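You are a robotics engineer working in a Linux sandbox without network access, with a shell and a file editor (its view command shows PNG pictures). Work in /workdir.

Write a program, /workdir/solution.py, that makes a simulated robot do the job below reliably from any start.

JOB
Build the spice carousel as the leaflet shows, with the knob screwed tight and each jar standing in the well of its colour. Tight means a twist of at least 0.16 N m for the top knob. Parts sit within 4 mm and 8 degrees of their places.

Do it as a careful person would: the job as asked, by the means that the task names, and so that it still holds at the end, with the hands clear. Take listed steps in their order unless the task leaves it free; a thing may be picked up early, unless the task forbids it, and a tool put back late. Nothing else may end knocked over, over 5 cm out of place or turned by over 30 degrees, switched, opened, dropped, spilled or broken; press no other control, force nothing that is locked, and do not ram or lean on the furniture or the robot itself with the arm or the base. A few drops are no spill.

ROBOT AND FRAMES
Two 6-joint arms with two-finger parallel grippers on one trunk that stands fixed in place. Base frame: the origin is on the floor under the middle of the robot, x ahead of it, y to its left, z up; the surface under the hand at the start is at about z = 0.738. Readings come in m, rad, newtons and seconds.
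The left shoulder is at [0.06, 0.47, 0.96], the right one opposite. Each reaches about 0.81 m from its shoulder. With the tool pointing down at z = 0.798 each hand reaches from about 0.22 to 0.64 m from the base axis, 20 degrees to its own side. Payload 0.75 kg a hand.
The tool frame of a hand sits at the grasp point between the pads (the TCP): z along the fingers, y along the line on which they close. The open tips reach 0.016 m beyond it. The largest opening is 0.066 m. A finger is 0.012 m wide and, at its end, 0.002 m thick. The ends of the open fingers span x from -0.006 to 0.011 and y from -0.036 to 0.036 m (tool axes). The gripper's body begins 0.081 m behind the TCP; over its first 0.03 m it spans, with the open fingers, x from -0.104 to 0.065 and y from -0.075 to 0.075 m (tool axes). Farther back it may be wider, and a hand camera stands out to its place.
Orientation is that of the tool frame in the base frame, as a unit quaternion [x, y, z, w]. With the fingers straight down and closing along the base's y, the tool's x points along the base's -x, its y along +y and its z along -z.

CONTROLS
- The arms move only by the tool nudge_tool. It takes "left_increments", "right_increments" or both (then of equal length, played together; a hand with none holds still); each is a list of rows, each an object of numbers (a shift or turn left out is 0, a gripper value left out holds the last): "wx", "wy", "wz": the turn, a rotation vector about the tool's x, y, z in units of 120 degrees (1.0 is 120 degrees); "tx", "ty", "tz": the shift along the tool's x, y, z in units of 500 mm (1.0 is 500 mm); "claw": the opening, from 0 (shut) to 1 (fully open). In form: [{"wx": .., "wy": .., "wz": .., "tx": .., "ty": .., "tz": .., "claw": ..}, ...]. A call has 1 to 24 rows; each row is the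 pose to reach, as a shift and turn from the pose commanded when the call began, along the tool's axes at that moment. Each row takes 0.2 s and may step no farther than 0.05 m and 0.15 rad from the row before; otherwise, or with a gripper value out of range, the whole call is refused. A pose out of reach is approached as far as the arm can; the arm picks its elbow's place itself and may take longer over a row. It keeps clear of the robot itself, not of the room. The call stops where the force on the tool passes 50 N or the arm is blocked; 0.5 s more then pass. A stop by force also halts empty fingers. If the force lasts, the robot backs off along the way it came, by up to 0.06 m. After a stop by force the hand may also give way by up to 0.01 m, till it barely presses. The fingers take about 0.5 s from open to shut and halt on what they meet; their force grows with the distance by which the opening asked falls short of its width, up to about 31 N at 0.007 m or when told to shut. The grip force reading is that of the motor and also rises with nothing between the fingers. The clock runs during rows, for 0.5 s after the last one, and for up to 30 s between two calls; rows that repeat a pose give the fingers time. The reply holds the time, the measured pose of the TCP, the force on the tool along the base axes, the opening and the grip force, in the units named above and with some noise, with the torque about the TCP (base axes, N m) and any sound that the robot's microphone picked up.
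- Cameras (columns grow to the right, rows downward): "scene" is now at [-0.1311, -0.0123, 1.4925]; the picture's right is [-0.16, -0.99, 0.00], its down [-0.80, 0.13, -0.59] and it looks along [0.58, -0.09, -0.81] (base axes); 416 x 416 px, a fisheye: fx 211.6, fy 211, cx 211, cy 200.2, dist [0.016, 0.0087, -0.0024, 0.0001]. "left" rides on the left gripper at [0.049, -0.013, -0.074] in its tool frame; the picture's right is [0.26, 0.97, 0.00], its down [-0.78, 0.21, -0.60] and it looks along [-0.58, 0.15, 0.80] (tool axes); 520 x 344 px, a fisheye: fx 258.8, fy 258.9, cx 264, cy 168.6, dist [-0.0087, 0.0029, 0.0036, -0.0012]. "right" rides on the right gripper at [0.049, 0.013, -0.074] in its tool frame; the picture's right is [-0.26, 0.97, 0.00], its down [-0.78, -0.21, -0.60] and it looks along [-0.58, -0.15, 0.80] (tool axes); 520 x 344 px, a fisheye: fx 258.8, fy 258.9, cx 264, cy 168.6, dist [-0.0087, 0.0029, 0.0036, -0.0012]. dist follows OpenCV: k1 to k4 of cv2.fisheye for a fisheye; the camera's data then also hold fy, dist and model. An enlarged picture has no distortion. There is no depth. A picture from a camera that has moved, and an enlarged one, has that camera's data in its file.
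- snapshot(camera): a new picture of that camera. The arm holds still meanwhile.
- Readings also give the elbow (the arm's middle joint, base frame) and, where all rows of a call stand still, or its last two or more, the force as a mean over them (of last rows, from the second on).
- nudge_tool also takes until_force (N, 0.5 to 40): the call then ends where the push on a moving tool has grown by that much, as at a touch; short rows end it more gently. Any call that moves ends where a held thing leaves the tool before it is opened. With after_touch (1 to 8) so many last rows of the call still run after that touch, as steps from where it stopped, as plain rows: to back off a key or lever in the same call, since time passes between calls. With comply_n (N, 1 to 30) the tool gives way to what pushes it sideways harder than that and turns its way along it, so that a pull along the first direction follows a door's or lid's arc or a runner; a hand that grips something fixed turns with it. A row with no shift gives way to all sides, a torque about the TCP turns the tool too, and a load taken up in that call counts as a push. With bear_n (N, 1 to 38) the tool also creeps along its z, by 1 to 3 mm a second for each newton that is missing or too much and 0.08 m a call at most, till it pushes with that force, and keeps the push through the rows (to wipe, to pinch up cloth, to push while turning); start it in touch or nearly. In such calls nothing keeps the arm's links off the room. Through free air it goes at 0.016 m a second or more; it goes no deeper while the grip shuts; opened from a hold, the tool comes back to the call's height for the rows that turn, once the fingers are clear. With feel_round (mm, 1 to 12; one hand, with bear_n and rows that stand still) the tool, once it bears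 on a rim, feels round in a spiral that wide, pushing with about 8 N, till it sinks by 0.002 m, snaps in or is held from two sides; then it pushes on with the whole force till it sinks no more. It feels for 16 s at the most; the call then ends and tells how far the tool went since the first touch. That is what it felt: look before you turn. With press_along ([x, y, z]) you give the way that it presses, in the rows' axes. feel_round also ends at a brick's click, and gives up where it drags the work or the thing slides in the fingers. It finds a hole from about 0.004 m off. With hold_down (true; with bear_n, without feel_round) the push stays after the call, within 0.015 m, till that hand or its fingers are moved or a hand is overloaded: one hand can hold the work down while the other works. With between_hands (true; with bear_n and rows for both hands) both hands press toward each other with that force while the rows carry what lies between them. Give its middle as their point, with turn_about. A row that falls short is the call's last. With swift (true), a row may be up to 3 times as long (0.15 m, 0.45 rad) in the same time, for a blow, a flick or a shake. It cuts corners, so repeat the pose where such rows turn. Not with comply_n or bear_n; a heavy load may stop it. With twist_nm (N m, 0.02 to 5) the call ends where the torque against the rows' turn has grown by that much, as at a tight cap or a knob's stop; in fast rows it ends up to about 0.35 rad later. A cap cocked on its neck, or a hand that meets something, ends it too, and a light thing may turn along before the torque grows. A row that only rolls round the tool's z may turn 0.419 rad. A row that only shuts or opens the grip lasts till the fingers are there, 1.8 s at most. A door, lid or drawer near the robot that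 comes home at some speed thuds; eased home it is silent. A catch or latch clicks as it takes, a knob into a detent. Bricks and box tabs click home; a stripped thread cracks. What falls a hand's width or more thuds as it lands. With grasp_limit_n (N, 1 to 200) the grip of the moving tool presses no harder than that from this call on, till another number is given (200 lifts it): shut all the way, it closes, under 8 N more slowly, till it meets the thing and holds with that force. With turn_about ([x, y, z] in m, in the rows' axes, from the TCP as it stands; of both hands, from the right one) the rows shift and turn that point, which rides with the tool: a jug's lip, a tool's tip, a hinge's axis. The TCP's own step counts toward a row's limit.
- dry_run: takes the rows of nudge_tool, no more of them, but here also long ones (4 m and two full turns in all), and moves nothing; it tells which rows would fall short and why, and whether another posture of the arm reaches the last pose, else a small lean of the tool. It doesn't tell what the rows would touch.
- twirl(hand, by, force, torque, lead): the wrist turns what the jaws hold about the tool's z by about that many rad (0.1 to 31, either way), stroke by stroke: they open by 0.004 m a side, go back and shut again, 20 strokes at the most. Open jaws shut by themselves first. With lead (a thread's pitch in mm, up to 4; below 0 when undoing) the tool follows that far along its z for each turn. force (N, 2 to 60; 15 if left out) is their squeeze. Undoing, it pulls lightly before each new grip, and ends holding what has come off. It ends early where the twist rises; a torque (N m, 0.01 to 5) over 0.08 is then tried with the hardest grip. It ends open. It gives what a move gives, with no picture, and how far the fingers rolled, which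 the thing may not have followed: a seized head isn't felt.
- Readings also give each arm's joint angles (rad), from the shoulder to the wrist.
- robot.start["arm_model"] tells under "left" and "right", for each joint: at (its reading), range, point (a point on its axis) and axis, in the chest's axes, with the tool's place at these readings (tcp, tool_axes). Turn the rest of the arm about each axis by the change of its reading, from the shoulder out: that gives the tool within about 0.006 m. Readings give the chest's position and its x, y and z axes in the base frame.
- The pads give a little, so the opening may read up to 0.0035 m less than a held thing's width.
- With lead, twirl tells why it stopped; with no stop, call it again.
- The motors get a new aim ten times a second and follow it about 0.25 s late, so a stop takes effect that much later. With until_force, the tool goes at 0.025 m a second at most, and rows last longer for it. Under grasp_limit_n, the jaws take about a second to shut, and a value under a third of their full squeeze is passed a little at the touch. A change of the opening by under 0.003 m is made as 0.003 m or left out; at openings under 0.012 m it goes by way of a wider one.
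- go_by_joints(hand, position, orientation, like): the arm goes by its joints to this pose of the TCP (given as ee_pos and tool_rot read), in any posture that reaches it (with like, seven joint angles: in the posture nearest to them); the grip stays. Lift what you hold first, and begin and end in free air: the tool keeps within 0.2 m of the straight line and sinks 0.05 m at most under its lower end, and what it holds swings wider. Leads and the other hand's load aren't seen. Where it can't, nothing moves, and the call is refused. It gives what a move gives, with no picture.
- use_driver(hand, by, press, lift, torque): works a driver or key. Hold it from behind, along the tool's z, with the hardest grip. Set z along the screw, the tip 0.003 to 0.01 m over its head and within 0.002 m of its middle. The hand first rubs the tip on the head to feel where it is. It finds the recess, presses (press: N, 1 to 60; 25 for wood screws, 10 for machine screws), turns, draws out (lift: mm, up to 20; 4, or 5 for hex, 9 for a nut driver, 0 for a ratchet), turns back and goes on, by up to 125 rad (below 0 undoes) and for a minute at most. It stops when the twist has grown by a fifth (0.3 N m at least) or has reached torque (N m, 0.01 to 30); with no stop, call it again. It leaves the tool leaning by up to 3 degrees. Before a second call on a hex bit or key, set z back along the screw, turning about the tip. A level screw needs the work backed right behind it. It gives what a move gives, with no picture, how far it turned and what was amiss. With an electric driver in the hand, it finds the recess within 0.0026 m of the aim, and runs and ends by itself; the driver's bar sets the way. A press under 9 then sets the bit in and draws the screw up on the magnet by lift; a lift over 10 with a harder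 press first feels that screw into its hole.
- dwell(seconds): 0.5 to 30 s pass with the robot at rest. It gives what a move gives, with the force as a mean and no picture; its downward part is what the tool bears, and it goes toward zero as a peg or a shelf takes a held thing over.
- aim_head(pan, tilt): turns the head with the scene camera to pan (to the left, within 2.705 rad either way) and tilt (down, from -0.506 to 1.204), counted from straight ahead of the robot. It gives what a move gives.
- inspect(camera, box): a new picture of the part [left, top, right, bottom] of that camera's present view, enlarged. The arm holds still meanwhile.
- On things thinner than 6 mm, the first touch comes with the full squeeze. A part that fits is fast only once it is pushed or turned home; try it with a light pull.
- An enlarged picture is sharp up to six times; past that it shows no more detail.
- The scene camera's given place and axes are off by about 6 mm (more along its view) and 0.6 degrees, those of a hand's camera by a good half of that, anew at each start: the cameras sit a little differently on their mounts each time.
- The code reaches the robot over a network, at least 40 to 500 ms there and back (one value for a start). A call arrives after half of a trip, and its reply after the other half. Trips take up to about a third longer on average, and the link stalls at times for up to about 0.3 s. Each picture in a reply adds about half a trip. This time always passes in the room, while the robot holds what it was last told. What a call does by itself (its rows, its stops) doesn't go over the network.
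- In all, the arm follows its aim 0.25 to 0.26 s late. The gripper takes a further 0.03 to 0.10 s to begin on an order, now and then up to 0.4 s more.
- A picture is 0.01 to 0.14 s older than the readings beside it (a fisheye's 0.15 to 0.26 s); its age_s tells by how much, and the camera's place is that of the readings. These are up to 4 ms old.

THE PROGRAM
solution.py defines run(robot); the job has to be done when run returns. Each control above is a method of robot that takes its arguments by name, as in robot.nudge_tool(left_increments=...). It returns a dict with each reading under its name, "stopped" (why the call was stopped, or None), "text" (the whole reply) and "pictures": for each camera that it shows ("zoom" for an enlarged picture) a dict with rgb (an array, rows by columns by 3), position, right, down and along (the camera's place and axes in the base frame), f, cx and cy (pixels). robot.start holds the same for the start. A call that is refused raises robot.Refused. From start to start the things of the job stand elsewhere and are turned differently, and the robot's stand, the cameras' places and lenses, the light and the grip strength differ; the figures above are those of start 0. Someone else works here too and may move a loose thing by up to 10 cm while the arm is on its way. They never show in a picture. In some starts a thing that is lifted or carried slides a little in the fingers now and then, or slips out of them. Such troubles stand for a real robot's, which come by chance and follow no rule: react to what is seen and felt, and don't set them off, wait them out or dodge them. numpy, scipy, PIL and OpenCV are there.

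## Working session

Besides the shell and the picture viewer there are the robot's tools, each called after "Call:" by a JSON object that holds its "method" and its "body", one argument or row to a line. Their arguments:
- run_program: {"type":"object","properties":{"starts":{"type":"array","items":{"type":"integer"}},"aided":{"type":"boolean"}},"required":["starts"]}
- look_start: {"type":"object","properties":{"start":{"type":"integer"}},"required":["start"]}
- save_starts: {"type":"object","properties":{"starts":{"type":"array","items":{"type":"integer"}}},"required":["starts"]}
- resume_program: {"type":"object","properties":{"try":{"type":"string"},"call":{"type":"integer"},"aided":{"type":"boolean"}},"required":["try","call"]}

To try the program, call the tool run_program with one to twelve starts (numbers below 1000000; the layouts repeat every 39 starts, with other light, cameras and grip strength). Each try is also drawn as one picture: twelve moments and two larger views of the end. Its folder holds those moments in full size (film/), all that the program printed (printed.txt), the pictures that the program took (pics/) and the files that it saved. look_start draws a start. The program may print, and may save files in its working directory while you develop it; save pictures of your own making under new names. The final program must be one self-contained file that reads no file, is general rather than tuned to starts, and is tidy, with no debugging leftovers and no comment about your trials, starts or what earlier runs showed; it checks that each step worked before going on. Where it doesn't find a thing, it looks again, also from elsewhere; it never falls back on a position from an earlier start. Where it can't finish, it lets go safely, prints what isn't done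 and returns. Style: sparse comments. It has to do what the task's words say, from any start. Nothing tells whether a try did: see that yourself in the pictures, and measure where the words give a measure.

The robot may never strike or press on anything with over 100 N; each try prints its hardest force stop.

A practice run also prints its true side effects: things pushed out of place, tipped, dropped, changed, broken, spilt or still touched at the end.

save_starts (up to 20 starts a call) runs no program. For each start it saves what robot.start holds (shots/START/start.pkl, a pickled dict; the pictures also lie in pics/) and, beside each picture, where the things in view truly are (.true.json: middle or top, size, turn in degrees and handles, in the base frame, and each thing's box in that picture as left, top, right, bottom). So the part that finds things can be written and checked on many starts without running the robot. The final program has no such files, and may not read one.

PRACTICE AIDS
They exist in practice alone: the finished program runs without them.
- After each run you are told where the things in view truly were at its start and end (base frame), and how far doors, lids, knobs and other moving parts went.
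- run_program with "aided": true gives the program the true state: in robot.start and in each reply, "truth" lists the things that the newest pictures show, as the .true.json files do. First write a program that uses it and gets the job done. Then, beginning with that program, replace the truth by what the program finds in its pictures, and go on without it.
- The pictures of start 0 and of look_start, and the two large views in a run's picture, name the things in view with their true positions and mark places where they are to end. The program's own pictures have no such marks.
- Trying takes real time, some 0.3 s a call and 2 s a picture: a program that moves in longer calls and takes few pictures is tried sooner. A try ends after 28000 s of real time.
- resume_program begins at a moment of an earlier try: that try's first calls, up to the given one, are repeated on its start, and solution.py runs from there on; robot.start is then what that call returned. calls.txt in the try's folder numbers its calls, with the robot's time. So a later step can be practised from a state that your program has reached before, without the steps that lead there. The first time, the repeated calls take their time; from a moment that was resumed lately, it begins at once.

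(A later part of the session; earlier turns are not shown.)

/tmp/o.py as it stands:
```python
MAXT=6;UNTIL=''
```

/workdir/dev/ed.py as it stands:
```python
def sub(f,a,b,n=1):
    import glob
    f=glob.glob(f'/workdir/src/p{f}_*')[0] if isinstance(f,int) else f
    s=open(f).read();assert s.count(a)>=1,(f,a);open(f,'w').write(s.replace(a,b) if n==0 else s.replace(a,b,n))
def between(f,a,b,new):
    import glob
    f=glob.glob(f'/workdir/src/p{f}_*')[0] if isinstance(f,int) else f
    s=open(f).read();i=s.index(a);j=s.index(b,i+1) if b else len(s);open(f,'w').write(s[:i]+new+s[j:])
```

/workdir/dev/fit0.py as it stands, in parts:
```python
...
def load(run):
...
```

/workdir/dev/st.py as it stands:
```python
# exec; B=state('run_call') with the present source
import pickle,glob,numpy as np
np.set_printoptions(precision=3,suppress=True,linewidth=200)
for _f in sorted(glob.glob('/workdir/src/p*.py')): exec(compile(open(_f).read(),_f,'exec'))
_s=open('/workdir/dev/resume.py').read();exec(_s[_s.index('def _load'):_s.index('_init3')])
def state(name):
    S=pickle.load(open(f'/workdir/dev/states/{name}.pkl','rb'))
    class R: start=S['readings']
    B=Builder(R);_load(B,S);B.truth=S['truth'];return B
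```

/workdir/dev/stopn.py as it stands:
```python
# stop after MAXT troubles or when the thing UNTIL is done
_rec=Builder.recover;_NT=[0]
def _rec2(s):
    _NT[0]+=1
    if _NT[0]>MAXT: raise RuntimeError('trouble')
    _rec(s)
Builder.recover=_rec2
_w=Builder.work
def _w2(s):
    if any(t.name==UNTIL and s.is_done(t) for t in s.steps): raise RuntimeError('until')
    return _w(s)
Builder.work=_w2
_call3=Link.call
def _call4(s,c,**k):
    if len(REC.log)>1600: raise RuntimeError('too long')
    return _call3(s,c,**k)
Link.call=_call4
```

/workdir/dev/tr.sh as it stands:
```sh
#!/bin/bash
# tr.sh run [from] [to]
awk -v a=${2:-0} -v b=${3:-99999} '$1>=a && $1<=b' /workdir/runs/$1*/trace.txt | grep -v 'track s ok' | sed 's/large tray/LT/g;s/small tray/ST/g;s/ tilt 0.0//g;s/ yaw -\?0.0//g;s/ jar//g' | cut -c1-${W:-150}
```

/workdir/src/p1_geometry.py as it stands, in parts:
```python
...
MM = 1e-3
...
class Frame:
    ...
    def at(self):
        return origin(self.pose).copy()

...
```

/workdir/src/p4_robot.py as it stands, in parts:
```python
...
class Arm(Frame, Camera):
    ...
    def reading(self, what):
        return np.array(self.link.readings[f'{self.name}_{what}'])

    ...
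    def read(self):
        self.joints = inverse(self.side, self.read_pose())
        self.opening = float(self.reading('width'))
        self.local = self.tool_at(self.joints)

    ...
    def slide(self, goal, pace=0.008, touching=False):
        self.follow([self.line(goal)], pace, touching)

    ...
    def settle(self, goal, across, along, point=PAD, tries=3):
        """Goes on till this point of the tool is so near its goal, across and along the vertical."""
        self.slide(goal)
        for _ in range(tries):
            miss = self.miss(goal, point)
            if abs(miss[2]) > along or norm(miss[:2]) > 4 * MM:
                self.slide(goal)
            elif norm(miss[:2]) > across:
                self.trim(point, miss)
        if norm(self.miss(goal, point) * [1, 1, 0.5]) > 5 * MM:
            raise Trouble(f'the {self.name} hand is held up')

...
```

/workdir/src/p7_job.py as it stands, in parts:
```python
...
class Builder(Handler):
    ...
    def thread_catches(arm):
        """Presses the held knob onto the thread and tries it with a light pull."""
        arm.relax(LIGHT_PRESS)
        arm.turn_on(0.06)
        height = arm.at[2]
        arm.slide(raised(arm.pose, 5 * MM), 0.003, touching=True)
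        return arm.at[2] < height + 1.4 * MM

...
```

Call:
{"method": "run_program", "body": {
  "starts": [92,93,94,95,96,97,98,99,100,109,124,125],
  "aided": true
}}

```text
start 92: the program ran to its end; ended at 1924 s after 969 calls; force stops 0; side effects: none; picture: runs/053_start92/film.png
truly, at the start (base frame, m): carousel foot middle [0.488, 0.046, 0.855], turned -85.0 degrees; thrust bearing middle [0.302, 0.08, 0.751], turned 66.0 degrees; wooden column middle [0.644, 0.202, 0.777], turned 134.0 degrees; paprika jar middle [0.571, 0.263, 0.78], turned 89.0 degrees; turmeric jar middle [0.294, -0.226, 0.78], turned 106.0 degrees; oregano jar middle [0.384, 0.172, 0.78], turned -123.0 degrees; cumin jar middle [0.31, -0.09, 0.78], turned 163.0 degrees; ginger jar middle [0.374, -0.008, 0.78], turned -65.0 degrees; large carousel tray middle [0.594, 0.42, 0.763], turned 162.0 degrees; cayenne jar middle [0.512, -0.095, 0.78], turned -151.0 degrees; sumac jar middle [0.412, 0.443, 0.78], turned 102.0 degrees; cloves jar middle [0.617, 0.064, 0.78], turned -3.0 degrees; nutmeg jar middle [0.484, 0.258, 0.78], turned -5.0 degrees; small carousel tray middle [0.536, -0.308, 0.785], turned -134.0 degrees; top knob middle [0.57, 0.187, 0.756], turned 63.0 degrees
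truly, at the end (base frame, m): carousel foot middle [0.332, 0.053, 0.855], turned -88.0 degrees; wooden column middle [0.332, 0.052, 0.841], turned 97.0 degrees; paprika jar middle [0.389, 0.05, 0.815], turned -17.0 degrees; turmeric jar middle [0.352, 0.104, 0.815], turned 62.0 degrees; oregano jar middle [0.289, 0.087, 0.815], turned -59.0 degrees; cumin jar middle [0.286, 0.022, 0.815], turned 178.0 degrees; ginger jar middle [0.348, -0.001, 0.815], turned -33.0 degrees; large carousel tray middle [0.332, 0.052, 0.793], turned 88.0 degrees; cayenne jar middle [0.29, 0.074, 0.912], turned 180.0 degrees; sumac jar middle [0.308, 0.009, 0.912], turned 14.0 degrees; cloves jar middle [0.373, 0.029, 0.912], turned 20.0 degrees; nutmeg jar middle [0.355, 0.094, 0.912], turned -85.0 degrees; small carousel tray middle [0.332, 0.052, 0.912], turned -119.0 degrees; top knob middle [0.332, 0.053, 0.962], turned -80.0 degrees
Looking again, since the white jar is not where it was thought to be.
The carousel is built; the knob took 0.28 N m.
calls 969 cpu 208

start 93: the program ran to its end; ended at 1636 s after 997 calls; force stops 0; side effects: none; picture: runs/053_start93/film.png
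truly, at the start (base frame, m): carousel foot middle [0.476, -0.049, 0.848], turned -87.0 degrees; thrust bearing middle [0.518, 0.087, 0.741], turned -107.0 degrees; wooden column middle [0.614, -0.027, 0.768], turned 45.0 degrees; paprika jar middle [0.283, 0.382, 0.771], turned -24.0 degrees; turmeric jar middle [0.361, -0.326, 0.771], turned -91.0 degrees; oregano jar middle [0.431, 0.299, 0.771], turned 132.0 degrees; cumin jar middle [0.566, -0.203, 0.771], turned 130.0 degrees; ginger jar middle [0.405, -0.17, 0.771], turned 156.0 degrees; large carousel tray middle [0.658, 0.27, 0.753], turned -9.0 degrees; cayenne jar middle [0.316, -0.165, 0.771], turned 92.0 degrees; sumac jar middle [0.337, 0.028, 0.771], turned 25.0 degrees; cloves jar middle [0.424, 0.184, 0.771], turned -23.0 degrees; nutmeg jar middle [0.294, 0.237, 0.771], turned -20.0 degrees; small carousel tray middle [0.518, -0.439, 0.776], turned -171.0 degrees; top knob middle [0.339, -0.1, 0.746], turned -116.0 degrees
truly, at the end (base frame, m): carousel foot middle [0.349, -0.059, 0.848], turned -89.0 degrees; paprika jar middle [0.299, -0.03, 0.807], turned -144.0 degrees; turmeric jar middle [0.306, -0.097, 0.807], turned -20.0 degrees; oregano jar middle [0.374, -0.11, 0.807], turned 162.0 degrees; cumin jar middle [0.407, -0.051, 0.807], turned -111.0 degrees; ginger jar middle [0.362, -0.002, 0.807], turned 126.0 degrees; large carousel tray middle [0.35, -0.058, 0.784], turned -120.0 degrees; cayenne jar middle [0.307, -0.032, 0.907], turned 42.0 degrees; sumac jar middle [0.325, -0.1, 0.907], turned 15.0 degrees; cloves jar middle [0.392, -0.085, 0.907], turned -74.0 degrees; nutmeg jar middle [0.375, -0.016, 0.907], turned -131.0 degrees; small carousel tray middle [0.35, -0.058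, 0.907], turned -121.0 degrees; top knob middle [0.349, -0.059, 0.96], turned -19.0 degrees
The carousel is built; the knob took 0.28 N m.
calls 997 cpu 155

start 94: the program ran to its end; ended at 1631 s after 1034 calls; force stops 0; side effects: none; picture: runs/053_start94/film.png
truly, at the start (base frame, m): carousel foot middle [0.557, -0.142, 0.844], turned -97.0 degrees; thrust bearing middle [0.391, 0.12, 0.748], turned -136.0 degrees; wooden column middle [0.572, -0.03, 0.772], turned -12.0 degrees; paprika jar middle [0.43, -0.014, 0.775], turned 103.0 degrees; turmeric jar middle [0.473, -0.264, 0.775], turned 93.0 degrees; oregano jar middle [0.431, 0.347, 0.775], turned -50.0 degrees; cumin jar middle [0.351, -0.221, 0.775], turned -65.0 degrees; ginger jar middle [0.272, -0.323, 0.775], turned -88.0 degrees; large carousel tray middle [0.692, 0.167, 0.759], turned 11.0 degrees; cayenne jar middle [0.289, -0.421, 0.775], turned 88.0 degrees; sumac jar middle [0.354, -0.147, 0.775], turned 42.0 degrees; cloves jar middle [0.28, -0.029, 0.775], turned 2.0 degrees; nutmeg jar middle [0.485, 0.251, 0.775], turned -94.0 degrees; small carousel tray middle [0.458, -0.497, 0.779], turned -42.0 degrees; top knob middle [0.485, -0.349, 0.752], turned -82.0 degrees; leaflet middle [0.741, -0.224, 0.876], turned -94.0 degrees
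truly, at the end (base frame, m): carousel foot middle [0.321, -0.019, 0.844], turned -85.0 degrees; paprika jar middle [0.272, -0.034, 0.808], turned 120.0 degrees; turmeric jar middle [0.32, -0.07, 0.808], turned 162.0 degrees; oregano jar middle [0.37, -0.034, 0.807], turned -103.0 degrees; ginger jar middle [0.291, 0.024, 0.807], turned 171.0 degrees; large carousel tray middle [0.321, -0.019, 0.787], turned -73.0 degrees; cayenne jar middle [0.337, -0.06, 0.897], turned 179.0 degrees; sumac jar middle [0.362, -0.004, 0.896], turned 13.0 degrees; cloves jar middle [0.306, 0.022, 0.896], turned 13.0 degrees; nutmeg jar middle [0.279, -0.034, 0.897], turned -54.0 degrees; small carousel tray middle [0.321, -0.019, 0.896], turned 20.0 degrees; top knob middle [0.321, -0.019, 0.943], turned -4.0 degrees
Looking again, since the red jar is not where it was thought to be.
The carousel is built; the knob took 0.29 N m.
calls 1034 cpu 178

start 95: the program ran to its end; ended at 1656 s after 949 calls; force stops 0; side effects: none; picture: runs/053_start95/film.png
truly, at the start (base frame, m): carousel foot middle [0.433, 0.003, 0.846], turned -99.0 degrees; thrust bearing middle [0.415, 0.15, 0.744], turned 109.0 degrees; wooden column middle [0.642, 0.022, 0.769], turned -102.0 degrees; paprika jar middle [0.461, 0.39, 0.772], turned -2.0 degrees; turmeric jar middle [0.249, -0.273, 0.772], turned 6.0 degrees; oregano jar middle [0.531, 0.363, 0.772], turned 54.0 degrees; cumin jar middle [0.339, -0.279, 0.772], turned -113.0 degrees; ginger jar middle [0.527, -0.149, 0.772], turned 20.0 degrees; large carousel tray middle [0.667, 0.305, 0.756], turned 88.0 degrees; cayenne jar middle [0.316, -0.013, 0.772], turned -59.0 degrees; sumac jar middle [0.561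, 0.046, 0.772], turned -41.0 degrees; cloves jar middle [0.448, 0.314, 0.772], turned -87.0 degrees; nutmeg jar middle [0.568, 0.142, 0.772], turned -22.0 degrees; small carousel tray middle [0.493, -0.314, 0.777], turned -114.0 degrees; top knob middle [0.373, 0.247, 0.749], turned -163.0 degrees
truly, at the end (base frame, m): carousel foot middle [0.383, 0.099, 0.846], turned -97.0 degrees; wooden column middle [0.383, 0.099, 0.832], turned -44.0 degrees; paprika jar middle [0.438, 0.09, 0.807], turned 17.0 degrees; turmeric jar middle [0.408, 0.147, 0.807], turned 77.0 degrees; oregano jar middle [0.345, 0.138, 0.807], turned 25.0 degrees; cumin jar middle [0.333, 0.075, 0.807], turned -123.0 degrees; ginger jar middle [0.39, 0.046, 0.807], turned 59.0 degrees; large carousel tray middle [0.383, 0.1, 0.785], turned 81.0 degrees; cayenne jar middle [0.355, 0.137, 0.901], turned -130.0 degrees; sumac jar middle [0.346, 0.071, 0.901], turned -42.0 degrees; cloves jar middle [0.411, 0.062, 0.901], turned -118.0 degrees; nutmeg jar middle [0.421, 0.127, 0.901], turned -122.0 degrees; small carousel tray middle [0.383, 0.099, 0.901], turned -143.0 degrees; top knob middle [0.383, 0.099, 0.95], turned 123.0 degrees
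The carousel is built; the knob took 0.30 N m.
calls 949 cpu 186

start 96: the program ran to its end; ended at 1619 s after 1025 calls; force stops 0; side effects: none; picture: runs/053_start96/film.png
truly, at the start (base frame, m): carousel foot middle [0.47, 0.137, 0.85], turned -106.0 degrees; thrust bearing middle [0.444, 0.431, 0.754], turned -166.0 degrees; wooden column middle [0.48, 0.033, 0.778], turned 3.0 degrees; paprika jar middle [0.605, 0.267, 0.781], turned 77.0 degrees; turmeric jar middle [0.309, 0.142, 0.781], turned 125.0 degrees; oregano jar middle [0.459, 0.278, 0.781], turned 108.0 degrees; cumin jar middle [0.311, -0.028, 0.781], turned 61.0 degrees; ginger jar middle [0.654, 0.104, 0.781], turned 139.0 degrees; large carousel tray middle [0.57, 0.565, 0.765], turned 1.0 degrees; cayenne jar middle [0.435, -0.226, 0.781], turned -93.0 degrees; sumac jar middle [0.52, 0.351, 0.781], turned -82.0 degrees; cloves jar middle [0.348, 0.524, 0.781], turned -36.0 degrees; nutmeg jar middle [0.54, 0.265, 0.781], turned 171.0 degrees; small carousel tray middle [0.59, -0.253, 0.786], turned 109.0 degrees; top knob middle [0.456, -0.068, 0.759], turned 66.0 degrees
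truly, at the end (base frame, m): carousel foot middle [0.347, 0.087, 0.85], turned -104.0 degrees; wooden column middle [0.348, 0.087, 0.837], turned 11.0 degrees; paprika jar middle [0.313, 0.05, 0.813], turned 91.0 degrees; turmeric jar middle [0.371, 0.041, 0.813], turned 139.0 degrees; oregano jar middle [0.399, 0.095, 0.813], turned 11.0 degrees; ginger jar middle [0.302, 0.11, 0.813], turned 148.0 degrees; large carousel tray middle [0.348, 0.087, 0.793], turned -44.0 degrees; cayenne jar middle [0.372, 0.124, 0.902], turned -131.0 degrees; sumac jar middle [0.31, 0.112, 0.902], turned -112.0 degrees; cloves jar middle [0.323, 0.05, 0.902], turned -156.0 degrees; nutmeg jar middle [0.384, 0.062, 0.902], turned 161.0 degrees; small carousel tray middle [0.348, 0.087, 0.902], turned 146.0 degrees; top knob middle [0.347, 0.087, 0.949], turned -20.0 degrees
Looking again, since the blue jar is not where it was thought to be.
The carousel is built; the knob took 0.28 N m.
calls 1025 cpu 229

start 97: the program ran to its end; ended at 1717 s after 1100 calls; force stops 0; side effects: none; picture: runs/053_start97/film.png
truly, at the start (base frame, m): carousel foot middle [0.456, -0.091, 0.852], turned -97.0 degrees; thrust bearing middle [0.318, -0.05, 0.745], turned 45.0 degrees; wooden column middle [0.517, 0.008, 0.772], turned -116.0 degrees; paprika jar middle [0.406, 0.147, 0.775], turned 122.0 degrees; turmeric jar middle [0.301, -0.272, 0.775], turned 147.0 degrees; oregano jar middle [0.461, 0.415, 0.775], turned -79.0 degrees; cumin jar middle [0.234, -0.363, 0.775], turned -171.0 degrees; ginger jar middle [0.3, 0.037, 0.775], turned 111.0 degrees; large carousel tray middle [0.595, 0.287, 0.757], turned 89.0 degrees; cayenne jar middle [0.585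, -0.101, 0.775], turned -43.0 degrees; sumac jar middle [0.564, 0.081, 0.775], turned -79.0 degrees; cloves jar middle [0.459, -0.219, 0.775], turned 61.0 degrees; nutmeg jar middle [0.447, 0.062, 0.775], turned 12.0 degrees; small carousel tray middle [0.476, -0.441, 0.78], turned -33.0 degrees; top knob middle [0.373, -0.206, 0.75], turned -120.0 degrees
truly, at the end (base frame, m): carousel foot middle [0.331, -0.058, 0.852], turned -136.0 degrees; paprika jar middle [0.383, -0.084, 0.811], turned 126.0 degrees; oregano jar middle [0.306, -0.007, 0.811], turned -89.0 degrees; cumin jar middle [0.276, -0.067, 0.811], turned 90.0 degrees; ginger jar middle [0.324, -0.114, 0.811], turned 142.0 degrees; large carousel tray middle [0.332, -0.058, 0.788], turned 63.0 degrees; cayenne jar middle [0.358, -0.099, 0.911], turned 8.0 degrees; sumac jar middle [0.373, -0.031, 0.911], turned -147.0 degrees; cloves jar middle [0.305, -0.016, 0.911], turned 162.0 degrees; nutmeg jar middle [0.289, -0.086, 0.911], turned 94.0 degrees; small carousel tray middle [0.331, -0.058, 0.911], turned 32.0 degrees; top knob middle [0.331, -0.058, 0.963], turned -131.0 degrees
Looking again, since the right arm stopped: stopped in row 1 (right hand): the held thing left the tool; the commanded pose is now the measured one.
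The carousel is built; the knob took 0.29 N m.
calls 1100 cpu 164

start 98: the program ran to its end; ended at 1756 s after 1034 calls; force stops 0; side effects: none; picture: runs/053_start98/film.png
truly, at the start (base frame, m): carousel foot middle [0.504, -0.07, 0.837], turned -97.0 degrees; thrust bearing middle [0.494, 0.252, 0.739], turned 33.0 degrees; wooden column middle [0.617, -0.28, 0.764], turned 138.0 degrees; paprika jar middle [0.455, 0.143, 0.767], turned -14.0 degrees; turmeric jar middle [0.293, -0.402, 0.767], turned -80.0 degrees; oregano jar middle [0.356, 0.14, 0.767], turned 169.0 degrees; cumin jar middle [0.306, -0.279, 0.767], turned 137.0 degrees; ginger jar middle [0.358, -0.437, 0.767], turned 10.0 degrees; large carousel tray middle [0.644, 0.179, 0.751], turned 80.0 degrees; cayenne jar middle [0.512, -0.248, 0.767], turned -124.0 degrees; sumac jar middle [0.318, -0.032, 0.767], turned 151.0 degrees; cloves jar middle [0.607, -0.215, 0.767], turned -130.0 degrees; nutmeg jar middle [0.499, 0.351, 0.767], turned -95.0 degrees; small carousel tray middle [0.498, -0.452, 0.771], turned 168.0 degrees; top knob middle [0.394, -0.256, 0.744], turned -131.0 degrees
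truly, at the end (base frame, m): carousel foot middle [0.351, -0.062, 0.837], turned -111.0 degrees; paprika jar middle [0.366, -0.111, 0.8], turned 43.0 degrees; turmeric jar middle [0.403, -0.064, 0.8], turned -125.0 degrees; oregano jar middle [0.368, -0.013, 0.8], turned 147.0 degrees; cumin jar middle [0.309, -0.029, 0.8], turned 145.0 degrees; ginger jar middle [0.307, -0.091, 0.8], turned 78.0 degrees; large carousel tray middle [0.35, -0.062, 0.779], turned 16.0 degrees; cayenne jar middle [0.329, -0.022, 0.89], turned -25.0 degrees; sumac jar middle [0.311, -0.082, 0.89], turned -109.0 degrees; cloves jar middle [0.372, -0.101, 0.891], turned -41.0 degrees; nutmeg jar middle [0.39, -0.04, 0.891], turned -135.0 degrees; small carousel tray middle [0.35, -0.062, 0.89], turned -152.0 degrees; top knob middle [0.351, -0.062, 0.938], turned 78.0 degrees
Looking again, since the right hand is held up.
The carousel is built; the knob took 0.29 N m.
calls 1034 cpu 154

start 99: the program ran to its end; ended at 1824 s after 1139 calls; force stops 0; side effects: none; picture: runs/053_start99/film.png
truly, at the start (base frame, m): carousel foot middle [0.507, 0.096, 0.858], turned -90.0 degrees; thrust bearing middle [0.469, -0.179, 0.753], turned -41.0 degrees; wooden column middle [0.319, -0.054, 0.779], turned 131.0 degrees; paprika jar middle [0.641, 0.165, 0.782], turned 6.0 degrees; turmeric jar middle [0.545, -0.04, 0.782], turned 130.0 degrees; oregano jar middle [0.408, 0.445, 0.782], turned -40.0 degrees; cumin jar middle [0.365, -0.308, 0.782], turned 138.0 degrees; ginger jar middle [0.647, -0.061, 0.782], turned -117.0 degrees; large carousel tray middle [0.597, 0.506, 0.765], turned 55.0 degrees; cayenne jar middle [0.531, -0.111, 0.782], turned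 96.0 degrees; sumac jar middle [0.575, 0.288, 0.782], turned 127.0 degrees; cloves jar middle [0.451, -0.044, 0.782], turned -177.0 degrees; nutmeg jar middle [0.338, 0.299, 0.782], turned 58.0 degrees; small carousel tray middle [0.608, -0.318, 0.788], turned 4.0 degrees; top knob middle [0.618, 0.086, 0.758], turned -147.0 degrees
truly, at the end (base frame, m): carousel foot middle [0.389, 0.084, 0.858], turned -77.0 degrees; paprika jar middle [0.377, 0.029, 0.819], turned 44.0 degrees; turmeric jar middle [0.437, 0.056, 0.818], turned 57.0 degrees; oregano jar middle [0.43, 0.122, 0.818], turned -113.0 degrees; cumin jar middle [0.366, 0.136, 0.818], turned 42.0 degrees; ginger jar middle [0.333, 0.079, 0.819], turned -146.0 degrees; large carousel tray middle [0.388, 0.084, 0.796], turned -12.0 degrees; cayenne jar middle [0.397, 0.035, 0.916], turned 127.0 degrees; sumac jar middle [0.438, 0.093, 0.916], turned 158.0 degrees; cloves jar middle [0.38, 0.131, 0.916], turned 104.0 degrees; nutmeg jar middle [0.341, 0.074, 0.916], turned 71.0 degrees; small carousel tray middle [0.389, 0.084, 0.916], turned 11.0 degrees; top knob middle [0.389, 0.084, 0.967], turned 176.0 degrees
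Looking again, since the pink jar is not where it was thought to be.
The carousel is built; the knob took 0.28 N m.
calls 1139 cpu 207

start 100: the program ran to its end; ended at 1772 s after 1189 calls; force stops 0; side effects: none; picture: runs/053_start100/film.png
truly, at the start (base frame, m): carousel foot middle [0.468, -0.061, 0.846], turned -82.0 degrees; thrust bearing middle [0.393, 0.173, 0.739], turned -157.0 degrees; wooden column middle [0.586, -0.182, 0.766], turned -150.0 degrees; paprika jar middle [0.48, 0.131, 0.769], turned 71.0 degrees; turmeric jar middle [0.466, -0.381, 0.769], turned 144.0 degrees; oregano jar middle [0.413, 0.277, 0.769], turned -158.0 degrees; cumin jar middle [0.665, -0.115, 0.769], turned -159.0 degrees; ginger jar middle [0.581, 0.027, 0.769], turned -76.0 degrees; large carousel tray middle [0.574, 0.376, 0.751], turned 43.0 degrees; cayenne jar middle [0.326, -0.114, 0.769], turned -113.0 degrees; sumac jar middle [0.623, -0.043, 0.769], turned -157.0 degrees; cloves jar middle [0.286, 0.115, 0.769], turned 167.0 degrees; nutmeg jar middle [0.381, 0.053, 0.769], turned -141.0 degrees; small carousel tray middle [0.608, -0.361, 0.774], turned -93.0 degrees; top knob middle [0.378, -0.247, 0.744], turned 106.0 degrees
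truly, at the end (base frame, m): carousel foot middle [0.358, -0.053, 0.846], turned -96.0 degrees; paprika jar middle [0.416, -0.052, 0.806], turned 48.0 degrees; turmeric jar middle [0.375, 0.003, 0.806], turned 174.0 degrees; oregano jar middle [0.311, -0.02, 0.806], turned -117.0 degrees; cumin jar middle [0.311, -0.088, 0.805], turned -78.0 degrees; ginger jar middle [0.377, -0.106, 0.805], turned -6.0 degrees; large carousel tray middle [0.358, -0.052, 0.783], turned 92.0 degrees; cayenne jar middle [0.325, -0.091, 0.904], turned -105.0 degrees; sumac jar middle [0.396, -0.086, 0.904], turned -89.0 degrees; cloves jar middle [0.391, -0.014, 0.905], turned 157.0 degrees; nutmeg jar middle [0.321, -0.021, 0.905], turned -130.0 degrees; small carousel tray middle [0.358, -0.052, 0.904], turned -41.0 degrees; top knob middle [0.358, -0.053, 0.956], turned 28.0 degrees
Looking again, since the left hand is held up.
Looking again, since the green jar is not where it was thought to be.
The carousel is built; the knob took 0.29 N m.
calls 1189 cpu 176

start 109: the program ran to its end; ended at 1575 s after 968 calls; force stops 0; side effects: none; picture: runs/053_start109/film.png
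truly, at the start (base frame, m): carousel foot middle [0.434, 0.031, 0.845], turned 128.0 degrees; thrust bearing middle [0.392, 0.162, 0.744], turned -9.0 degrees; wooden column middle [0.589, 0.223, 0.77], turned -107.0 degrees; paprika jar middle [0.53, 0.532, 0.773], turned -160.0 degrees; turmeric jar middle [0.383, -0.139, 0.773], turned -29.0 degrees; oregano jar middle [0.319, 0.417, 0.773], turned 15.0 degrees; cumin jar middle [0.32, -0.338, 0.773], turned -37.0 degrees; ginger jar middle [0.3, 0.077, 0.773], turned -121.0 degrees; large carousel tray middle [0.492, 0.379, 0.756], turned -87.0 degrees; cayenne jar middle [0.364, -0.22, 0.773], turned -74.0 degrees; sumac jar middle [0.576, -0.043, 0.773], turned -164.0 degrees; cloves jar middle [0.487, 0.232, 0.773], turned -66.0 degrees; nutmeg jar middle [0.299, 0.307, 0.773], turned -103.0 degrees; small carousel tray middle [0.53, -0.226, 0.777], turned -159.0 degrees; top knob middle [0.325, 0.241, 0.749], turned 100.0 degrees
truly, at the end (base frame, m): carousel foot middle [0.334, 0.047, 0.845], turned 106.0 degrees; paprika jar middle [0.388, 0.044, 0.806], turned 60.0 degrees; turmeric jar middle [0.354, 0.097, 0.806], turned -68.0 degrees; oregano jar middle [0.291, 0.081, 0.806], turned -55.0 degrees; cumin jar middle [0.289, 0.017, 0.806], turned 44.0 degrees; ginger jar middle [0.348, -0.006, 0.806], turned -21.0 degrees; large carousel tray middle [0.334, 0.046, 0.785], turned 87.0 degrees; cayenne jar middle [0.291, 0.065, 0.899], turned -45.0 degrees; sumac jar middle [0.316, 0.003, 0.899], turned -146.0 degrees; cloves jar middle [0.377, 0.027, 0.899], turned -57.0 degrees; nutmeg jar middle [0.354, 0.089, 0.899], turned 167.0 degrees; small carousel tray middle [0.334, 0.046, 0.899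], turned -113.0 degrees; top knob middle [0.334, 0.047, 0.948], turned 148.0 degrees
The carousel is built; the knob took 0.29 N m.
calls 968 cpu 166

start 124: the program ran to its end; ended at 1581 s after 945 calls; force stops 0; side effects: none; picture: runs/053_start124/film.png
truly, at the start (base frame, m): carousel foot middle [0.482, -0.048, 0.839], turned -108.0 degrees; thrust bearing middle [0.62, -0.102, 0.739], turned 7.0 degrees; wooden column middle [0.596, -0.028, 0.764], turned -172.0 degrees; paprika jar middle [0.354, 0.356, 0.767], turned 61.0 degrees; turmeric jar middle [0.334, -0.315, 0.767], turned -78.0 degrees; oregano jar middle [0.353, 0.278, 0.767], turned 60.0 degrees; cumin jar middle [0.584, -0.28, 0.767], turned -76.0 degrees; ginger jar middle [0.372, -0.213, 0.767], turned -26.0 degrees; large carousel tray middle [0.616, 0.276, 0.751], turned -63.0 degrees; cayenne jar middle [0.467, -0.17, 0.767], turned 50.0 degrees; sumac jar middle [0.509, 0.081, 0.767], turned -51.0 degrees; cloves jar middle [0.37, 0.177, 0.767], turned -165.0 degrees; nutmeg jar middle [0.433, 0.144, 0.767], turned 3.0 degrees; small carousel tray middle [0.539, -0.424, 0.772], turned 82.0 degrees; top knob middle [0.337, -0.13, 0.744], turned 156.0 degrees
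truly, at the end (base frame, m): carousel foot middle [0.388, -0.084, 0.839], turned -105.0 degrees; paprika jar middle [0.339, -0.065, 0.801], turned 9.0 degrees; turmeric jar middle [0.355, -0.126, 0.801], turned -39.0 degrees; oregano jar middle [0.419, -0.129, 0.801], turned 97.0 degrees; ginger jar middle [0.392, -0.029, 0.801], turned -8.0 degrees; large carousel tray middle [0.389, -0.084, 0.78], turned -111.0 degrees; cayenne jar middle [0.402, -0.04, 0.894], turned 11.0 degrees; sumac jar middle [0.344, -0.072, 0.894], turned -51.0 degrees; cloves jar middle [0.376, -0.128, 0.894], turned -174.0 degrees; nutmeg jar middle [0.434, -0.098, 0.894], turned 63.0 degrees; small carousel tray middle [0.389, -0.084, 0.894], turned 164.0 degrees; top knob middle [0.388, -0.084, 0.943], turned -6.0 degrees
Looking again, since the right arm stopped: stopped in row 3 (right hand): the held thing left the tool; the commanded pose is now the measured one.
The carousel is built; the knob took 0.27 N m.
calls 945 cpu 167

start 125: the program ran to its end; ended at 1919 s after 1033 calls; force stops 0; side effects: none; picture: runs/053_start125/film.png
truly, at the start (base frame, m): carousel foot middle [0.499, 0.041, 0.849], turned -84.0 degrees; thrust bearing middle [0.539, 0.258, 0.751], turned -33.0 degrees; wooden column middle [0.636, 0.137, 0.776], turned -116.0 degrees; paprika jar middle [0.349, 0.224, 0.778], turned -170.0 degrees; turmeric jar middle [0.32, -0.192, 0.778], turned 151.0 degrees; oregano jar middle [0.458, 0.412, 0.778], turned 123.0 degrees; cumin jar middle [0.358, -0.096, 0.778], turned -22.0 degrees; ginger jar middle [0.445, -0.332, 0.778], turned 12.0 degrees; large carousel tray middle [0.627, 0.386, 0.762], turned 4.0 degrees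; cayenne jar middle [0.619, 0.054, 0.778], turned -121.0 degrees; sumac jar middle [0.466, 0.156, 0.778], turned 74.0 degrees; cloves jar middle [0.364, 0.001, 0.778], turned -100.0 degrees; nutmeg jar middle [0.347, 0.309, 0.778], turned 177.0 degrees; small carousel tray middle [0.648, -0.277, 0.783], turned -161.0 degrees; top knob middle [0.639, -0.038, 0.756], turned -133.0 degrees
truly, at the end (base frame, m): carousel foot middle [0.371, -0.059, 0.849], turned -75.0 degrees; paprika jar middle [0.324, -0.084, 0.811], turned -155.0 degrees; turmeric jar middle [0.379, -0.111, 0.811], turned -144.0 degrees; oregano jar middle [0.423, -0.069, 0.811], turned -62.0 degrees; cumin jar middle [0.396, -0.014, 0.811], turned -37.0 degrees; ginger jar middle [0.334, -0.023, 0.811], turned -54.0 degrees; large carousel tray middle [0.371, -0.06, 0.791], turned -63.0 degrees; cayenne jar middle [0.339, -0.026, 0.902], turned -134.0 degrees; sumac jar middle [0.338, -0.091, 0.902], turned -177.0 degrees; cloves jar middle [0.401, -0.093, 0.902], turned 31.0 degrees; nutmeg jar middle [0.403, -0.029, 0.902], turned 166.0 degrees; small carousel tray middle [0.37, -0.06, 0.902], turned -137.0 degrees; top knob middle [0.371, -0.059, 0.95], turned 167.0 degrees
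Looking again, since the left arm stopped: stopped in row 5 (left hand): the held thing left the tool; the commanded pose is now the measured one.
The carousel is built; the knob took 0.29 N m.
calls 1033 cpu 233
```

```bash
cd /workdir; grep 'SOUND\|lying\|MISSING' runs/053_*/trace.txt runs/052_*/trace.txt | cut -c1-170; for r in 98 100; do n=$(grep -h "held up" runs/053_start$r/trace.txt | awk '{print $1}'); echo == $r $n; dev/tr.sh 053_start$r $((n-22)) $((n+22)) | grep -v review | cut -c1-130; done
```

```text
== 98 679
659   track r ok m 0.68 sh 0.9 ; knob [0.1 0.1 -0.] tilt 0.6 h 217.5 |T [-5.1 1.8 0.7] 1
659   track r ok m 0.86 sh 0.6 ; foot [0.2 0.4 -0.1] h -0.5 |T [-4.2 2.1 0.1] 0 ; LT [0.2 0.4 -0.1] h 27.7 |T [-4.2 3.1 -0.2] 0 ; 
663   settle 3 [0.1 -0.4 -1.5]
664   slide [0.2 -0.7 -4.6] F [7.1 10.1 3.] h 205.2 |T [-5.4 2.8 1.5] 1
667   turn_on 0.06 0.06 -113.0 -99.0
668   slide [1.6 2.2 2.1] F [-1.8 -2.3 -11.5] h 205.4 |T [-5.5 2.5 1.6] 1
671   track r ok m 0.68 sh 0.9 ; knob [-0. -0.3 0.] tilt 1.4 h 208.7 |T [-5. 2.5 0.9] 1
671   track r ok m 0.84 sh 0.6 ; foot [-0. -3.5 5.6] h 5.1 |T [-4.2 2.7 -0.3] 1 ; LT [-0. -3.5 5.6] h 33.3 |T [-4.2 3.7 -0.6] 1 ; 
679   TROUBLE the right hand is held up
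679 recover
680  survey
690  set_down knob right lean 0 at [0.374, -0.44, 0.735] cost 0.5
695   track r ok m 0.71 sh 0.9 ; knob [0.2 0. 0.] tilt 0.9 h 29.7 |T [-4.5 3.5 0.9] 2
697   slide [-0.1 -0.5 -1.] F [-0.3 -0.3 3.5] h 1.0 |T [-4.9 3.5 0.2] 2
== 100 551
530   track l ok m 0.99 sh 1.0 ; red [0.9 1.5 -0.3] h -0.3 |T [-3.6 -1.6 1.] 0
531   settle 1 [1. 0.9 -1.7]
533   track l ok m 0.97 sh 1.0 ; red [0.1 0.5 0.3] h 0.3 |T [-3.5 -1.1 1.6] 0
534   settle 1 [-0.8 -0.6 -1.]
535   settle 1 [-0.2 -0.8 -0.3]
536   shut 0.0419 32.1
539  track l ok m 0.89 sh 0.9 ; red [-0.1 -0. 0.3] tilt 0.8 h 25.7 |T [-4. -0.5 2.] 0
539  insert red left lean 27 at [0.411, -0.047, 0.77] cost 0.5
543   track l ok m 0.92 sh 0.9 ; red [-0.2 0.2 0.2] tilt 1.5 h 55.1 |T [-3.1 -1.5 2.4] 1
543   track l ok m 0.78 sh 0.4 ; foot [1.5 -2.3 3.6] h -0.5 |T [-3.1 -1.2 0.5] 0 ; LT [1.5 -2.3 3.6] yaw -1.5 h 32.5 |T [-3.1 -1.2
551   TROUBLE the left hand is held up
551 recover
552  survey
563  set_down red left lean 27 at [0.47, 0.352, 0.736] cost 0.6
567   track l ok m 0.89 sh 0.9 ; red [0.5 -0.2 -1.] tilt 0.7 h 25.2 |T [-3.8 -2.4 2.4] 0
569   slide [-0.4 -1.5 -1.5] F [-0.8 1.1 8.4] h 1.5 |T [-3.5 -2.5 2.8] 1
```

```bash
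cd /workdir; cat > dev/pull.py <<'EOF'
import pickle,sys,glob,numpy as np,re
for d in sorted(sum((glob.glob(f'/workdir/runs/{p}*') for p in sys.argv[1:]),[])):
    L=[l for l in open(d+'/trace.txt')];log=None;out=[]
    for a,b,c in zip(L,L[1:],L[2:]):
        if 'turn_on 0.06' in a and b.split()[1]=='slide':
            log=log or pickle.load(open(d+'/log.pkl','rb'))[1];n=int(b.split()[0]);h=list(log[n-1][1])[0].split('_')[0]
            r0,r1=log[n-2][2],log[n-1][2];T=lambda r:[t['centre'][2]*1e3 for t in r.get('truth',[]) if t['name']=='top knob'][:1] or [np.nan]
            out.append('%.1f/%.0f F%.0f>%.0f %s'%((r1[h+'_ee_pos'][2]-r0[h+'_ee_pos'][2])*1e3,T(r1)[0]-T(r0)[0],r0[h+'_wrist_force'][2],r1[h+'_wrist_force'][2],'+' if 'track' not in c else '-'))
    print(d[-8:],' | '.join(out))
EOF
python3 dev/pull.py 052 053; python3 - <<'EOF'
import pickle
log=pickle.load(open('/workdir/runs/053_start98/log.pkl','rb'))[1]
for i in range(663,684):
    n,k,r=log[i];T={t['name']:t for t in r.get('truth',[])}
    if n!='snapshot':print(i+1,n[:5],r['right_ee_pos'],r['right_wrist_force'],r['right_width'],[(T[x]['centre'],T[x]['tilt']) for x in('top knob','carousel foot') if x in T])
EOF
```

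```text
_start80 0.1/0 F10>-8 +
_start81 0.6/0 F8>-16 +
_start82 0.1/0 F1>-12 +
_start83 0.7/1 F2>-16 +
_start84 0.0/0 F11>-7 +
_start85 0.2/0 F0>-14 +
_start86 
_start87 -0.1/0 F-2>-8 +
_start88 0.1/0 F-0>-13 +
_start89 0.6/0 F11>-14 +
_start90 0.0/0 F11>-8 +
_start91 0.4/0 F8>-12 +
start100 0.6/0 F3>-15 +
start109 2.4/0 F4>-14 - | 4.3/4 F3>-5 - | 0.3/0 F2>-12 +
start124 0.8/1 F13>-15 +
start125 0.7/1 F7>-14 +
_start92 0.0/0 F2>-15 +
_start93 0.2/0 F5>-17 +
_start94 2.2/3 F7>-4 - | 0.0/0 F5>-9 +
_start95 0.4/0 F8>-14 +
_start96 0.1/0 F2>-17 +
_start97 0.6/1 F9>-16 +
_start98 2.9/2 F2>-12 - | 0.9/1 F7>-14 +
_start99 6.9/7 F1>-3 - | 0.2/1 F8>-16 +
664 nudge [0.3557, -0.0439, 0.962] [7.1, 10.1, 3.0] 0.0309 [([0.356, -0.046, 0.948], 1), ([0.355, -0.046, 0.837], 0)]
665 nudge [0.3556, -0.0441, 0.9617] [1.2, 1.9, 3.8] 0.0309 [([0.356, -0.046, 0.948], 1), ([0.355, -0.046, 0.837], 0)]
666 nudge [0.3553, -0.0449, 0.9593] [1.3, 2.6, 2.9] 0.0309 [([0.355, -0.047, 0.946], 0), ([0.355, -0.047, 0.837], 0)]
667 dwell [0.3553, -0.0449, 0.9592] [1.5, 2.3, 2.5] 0.0309 [([0.355, -0.047, 0.946], 0), ([0.355, -0.047, 0.837], 0)]
668 nudge [0.3537, -0.047, 0.9621] [-1.8, -2.3, -11.5] 0.0309 [([0.354, -0.049, 0.948], 1), ([0.353, -0.05, 0.84], 1)]
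669 nudge [0.3551, -0.0465, 0.9652] [-10.8, -14.3, -13.6] 0.0309 [([0.355, -0.049, 0.952], 1), ([0.355, -0.05, 0.843], 1)]
670 dwell [0.3552, -0.0464, 0.9653] [-10.3, -14.2, -14.4] 0.0309 [([0.355, -0.049, 0.952], 1), ([0.355, -0.05, 0.843], 1)]
672 nudge [0.3548, -0.0474, 0.9611] [14.1, 19.6, -9.1] 0.0309 [([0.355, -0.049, 0.947], 1), ([0.354, -0.051, 0.839], 1)]
673 nudge [0.3556, -0.0473, 0.9601] [15.9, 24.1, -6.1] 0.0309 [([0.356, -0.05, 0.947], 1), ([0.355, -0.051, 0.838], 1)]
674 nudge [0.356, -0.0476, 0.9601] [13.7, 20.3, -9.4] 0.0309 [([0.356, -0.05, 0.947], 1), ([0.356, -0.051, 0.838], 1)]
675 nudge [0.357, -0.0475, 0.9596] [22.0, 30.3, -5.3] 0.0309 [([0.357, -0.05, 0.946], 0), ([0.357, -0.05, 0.837], 0)]
676 nudge [0.3571, -0.0474, 0.9595] [21.1, 30.4, -6.3] 0.0309 [([0.357, -0.05, 0.946], 0), ([0.357, -0.05, 0.837], 0)]
677 nudge [0.3562, -0.0486, 0.9596] [21.3, 28.9, -10.9] 0.0309 [([0.356, -0.051, 0.946], 0), ([0.357, -0.051, 0.837], 0)]
678 nudge [0.3563, -0.0488, 1.0009] [2.1, 2.8, -2.5] 0.0309 [([0.357, -0.05, 0.987], 5), ([0.356, -0.051, 0.837], 0)]
679 nudge [0.3558, -0.0469, 0.9862] [-2.3, -4.5, -0.3] 0.0309 [([0.356, -0.048, 0.973], 3), ([0.356, -0.051, 0.837], 0)]
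680 dwell [0.3558, -0.0469, 0.9861] [-3.8, -5.1, 0.1] 0.0309 [([0.356, -0.048, 0.973], 3), ([0.356, -0.051, 0.837], 0)]
681 nudge [0.3086, -0.471, 1.1168] [5.4, -0.3, 4.3] 0.0309 [([0.307, -0.473, 1.104], 2), ([0.356, -0.051, 0.837], 0)]Traceback (most recent call last):
  File "<stdin>", line 5, in <module>
KeyError: 'right_ee_pos'
```

```bash
cd /workdir; python3 - <<'EOF'
import pickle,numpy as np
log=pickle.load(open('/workdir/runs/053_start100/log.pkl','rb'))[1]
for i in range(541,553):
    n,k,r=log[i];T={t['name']:t for t in r.get('truth',[])}
    if n!='snapshot':print(i+1,n[:5],r['left_ee_pos'],r['left_wrist_force'],r['left_joint angles'],[(T[x]['centre'],T[x]['tilt']) for x in('paprika jar',) if x in T], np.round([v*500 for v in list(k['left_increments'][-1].values())[:3]],1) if n[0]=='n' else '')
EOF
grep -h "settle" runs/05[23]*/trace.txt | python3 -c "
import sys,re,numpy as np,collections
A=np.array([[int(l.split()[2])]+[float(x) for x in re.findall(r'\[(.*)\]',l)[0].split()] for l in sys.stdin])
print(collections.Counter(A[:,0].tolist()));print(np.percentile(np.hypot(A[:,1],A[:,2]),[50,90,99,100]))"
```

```text
542 dwell [0.4125, -0.0378, 0.8498] [-11.2, 13.0, -0.3] [0.845, 0.967, 0.0, 0.768, 0.4, 1.232, -1.182] [([0.41, -0.044, 0.823], 1)] 
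544 nudge [0.4187, -0.0429, 0.8519] [-4.0, 4.0, 0.6] [0.84, 0.981, 0.0, 0.74, 0.412, 1.218, -1.194] [([0.417, -0.05, 0.825], 1)] [-2.7  9.2 -2.8]
545 nudge [0.4183, -0.0417, 0.8468] [2.8, -1.8, 2.3] [0.84, 0.984, 0.0, 0.752, 0.414, 1.21, -1.206] [([0.417, -0.049, 0.82], 1)] [ 4.3 -5.5  9.8]
546 nudge [0.4173, -0.0424, 0.8454] [-2.6, 2.0, 2.0] [0.84, 0.984, 0.0, 0.754, 0.417, 1.208, -1.204] [([0.416, -0.049, 0.819], 1)] [-1.3 -0.7  0.8]
547 nudge [0.418, -0.0429, 0.8503] [8.3, -7.7, -4.3] [0.841, 0.983, 0.0, 0.745, 0.414, 1.216, -1.199] [([0.417, -0.05, 0.824], 1)] [-14.8   5.8 -25.6]
548 nudge [0.4186, -0.0432, 0.8521] [5.2, -6.9, -4.2] [0.841, 0.979, 0.0, 0.744, 0.412, 1.215, -1.197] [([0.417, -0.05, 0.826], 1)] [-0.5 -0.3 -1.2]
549 nudge [0.4169, -0.0418, 0.8459] [1.8, -2.3, 2.1] [0.841, 0.988, 0.0, 0.745, 0.41, 1.22, -1.194] [([0.415, -0.049, 0.819], 0)] [16.7 -8.3 26. ]
550 nudge [0.4166, -0.042, 0.8432] [-4.2, 5.0, 2.2] [0.843, 0.993, 0.0, 0.745, 0.41, 1.215, -1.194] [([0.415, -0.049, 0.817], 0)] [-1.5  1.3  1.1]
551 nudge [0.4194, -0.0464, 0.8518] [0.2, 1.0, -5.8] [0.843, 0.995, 0.0, 0.716, 0.412, 1.223, -1.189] [([0.418, -0.053, 0.826], 1)] [-16.9   6.6 -26.5]
552 dwell [0.4193, -0.0464, 0.8519] [0.9, 0.1, -5.2] [0.843, 0.995, 0.0, 0.716, 0.412, 1.223, -1.189] [([0.418, -0.053, 0.826], 1)] 
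553 nudge [0.4352, 0.2998, 1.1126] [11.1, -3.6, 5.8] [0.351, 0.168, 0.0, 1.189, 0.157, 1.738, -0.375] [([0.426, 0.3, 1.081], 21)] [ 184.5  -96.2 -375.9]
Counter({1.0: 1349, 2.0: 274, 4.0: 159, 3.0: 152, 7.0: 61, 5.0: 21, 6.0: 19})
[0.72801099 1.52643375 2.37099105 3.68781778]
```

```bash
cd /workdir; cat > /tmp/e.py <<'EOF'
exec(open('dev/ed.py').read())
sub(7,"return arm.at[2] < height + 1.4 * MM","return arm.at[2] < height + 1.4 * MM or arm.reading('wrist_force')[2] < -9")
sub(4,"""        self.slide(goal)
        for _ in range(tries):
            miss = self.miss(goal, point)
""","""        self.slide(goal)
        wide_misses = 0
        for _ in range(tries):
            miss = self.miss(goal, point)
            wide_misses += norm(miss) > 7 * MM
            if wide_misses > 2:
                break
""")
EOF
python3 /tmp/e.py; dev/build.sh dev dev/trace.py /tmp/o.py dev/stopn.py; python3 -c "import solution"
```

```text
(no output)
```

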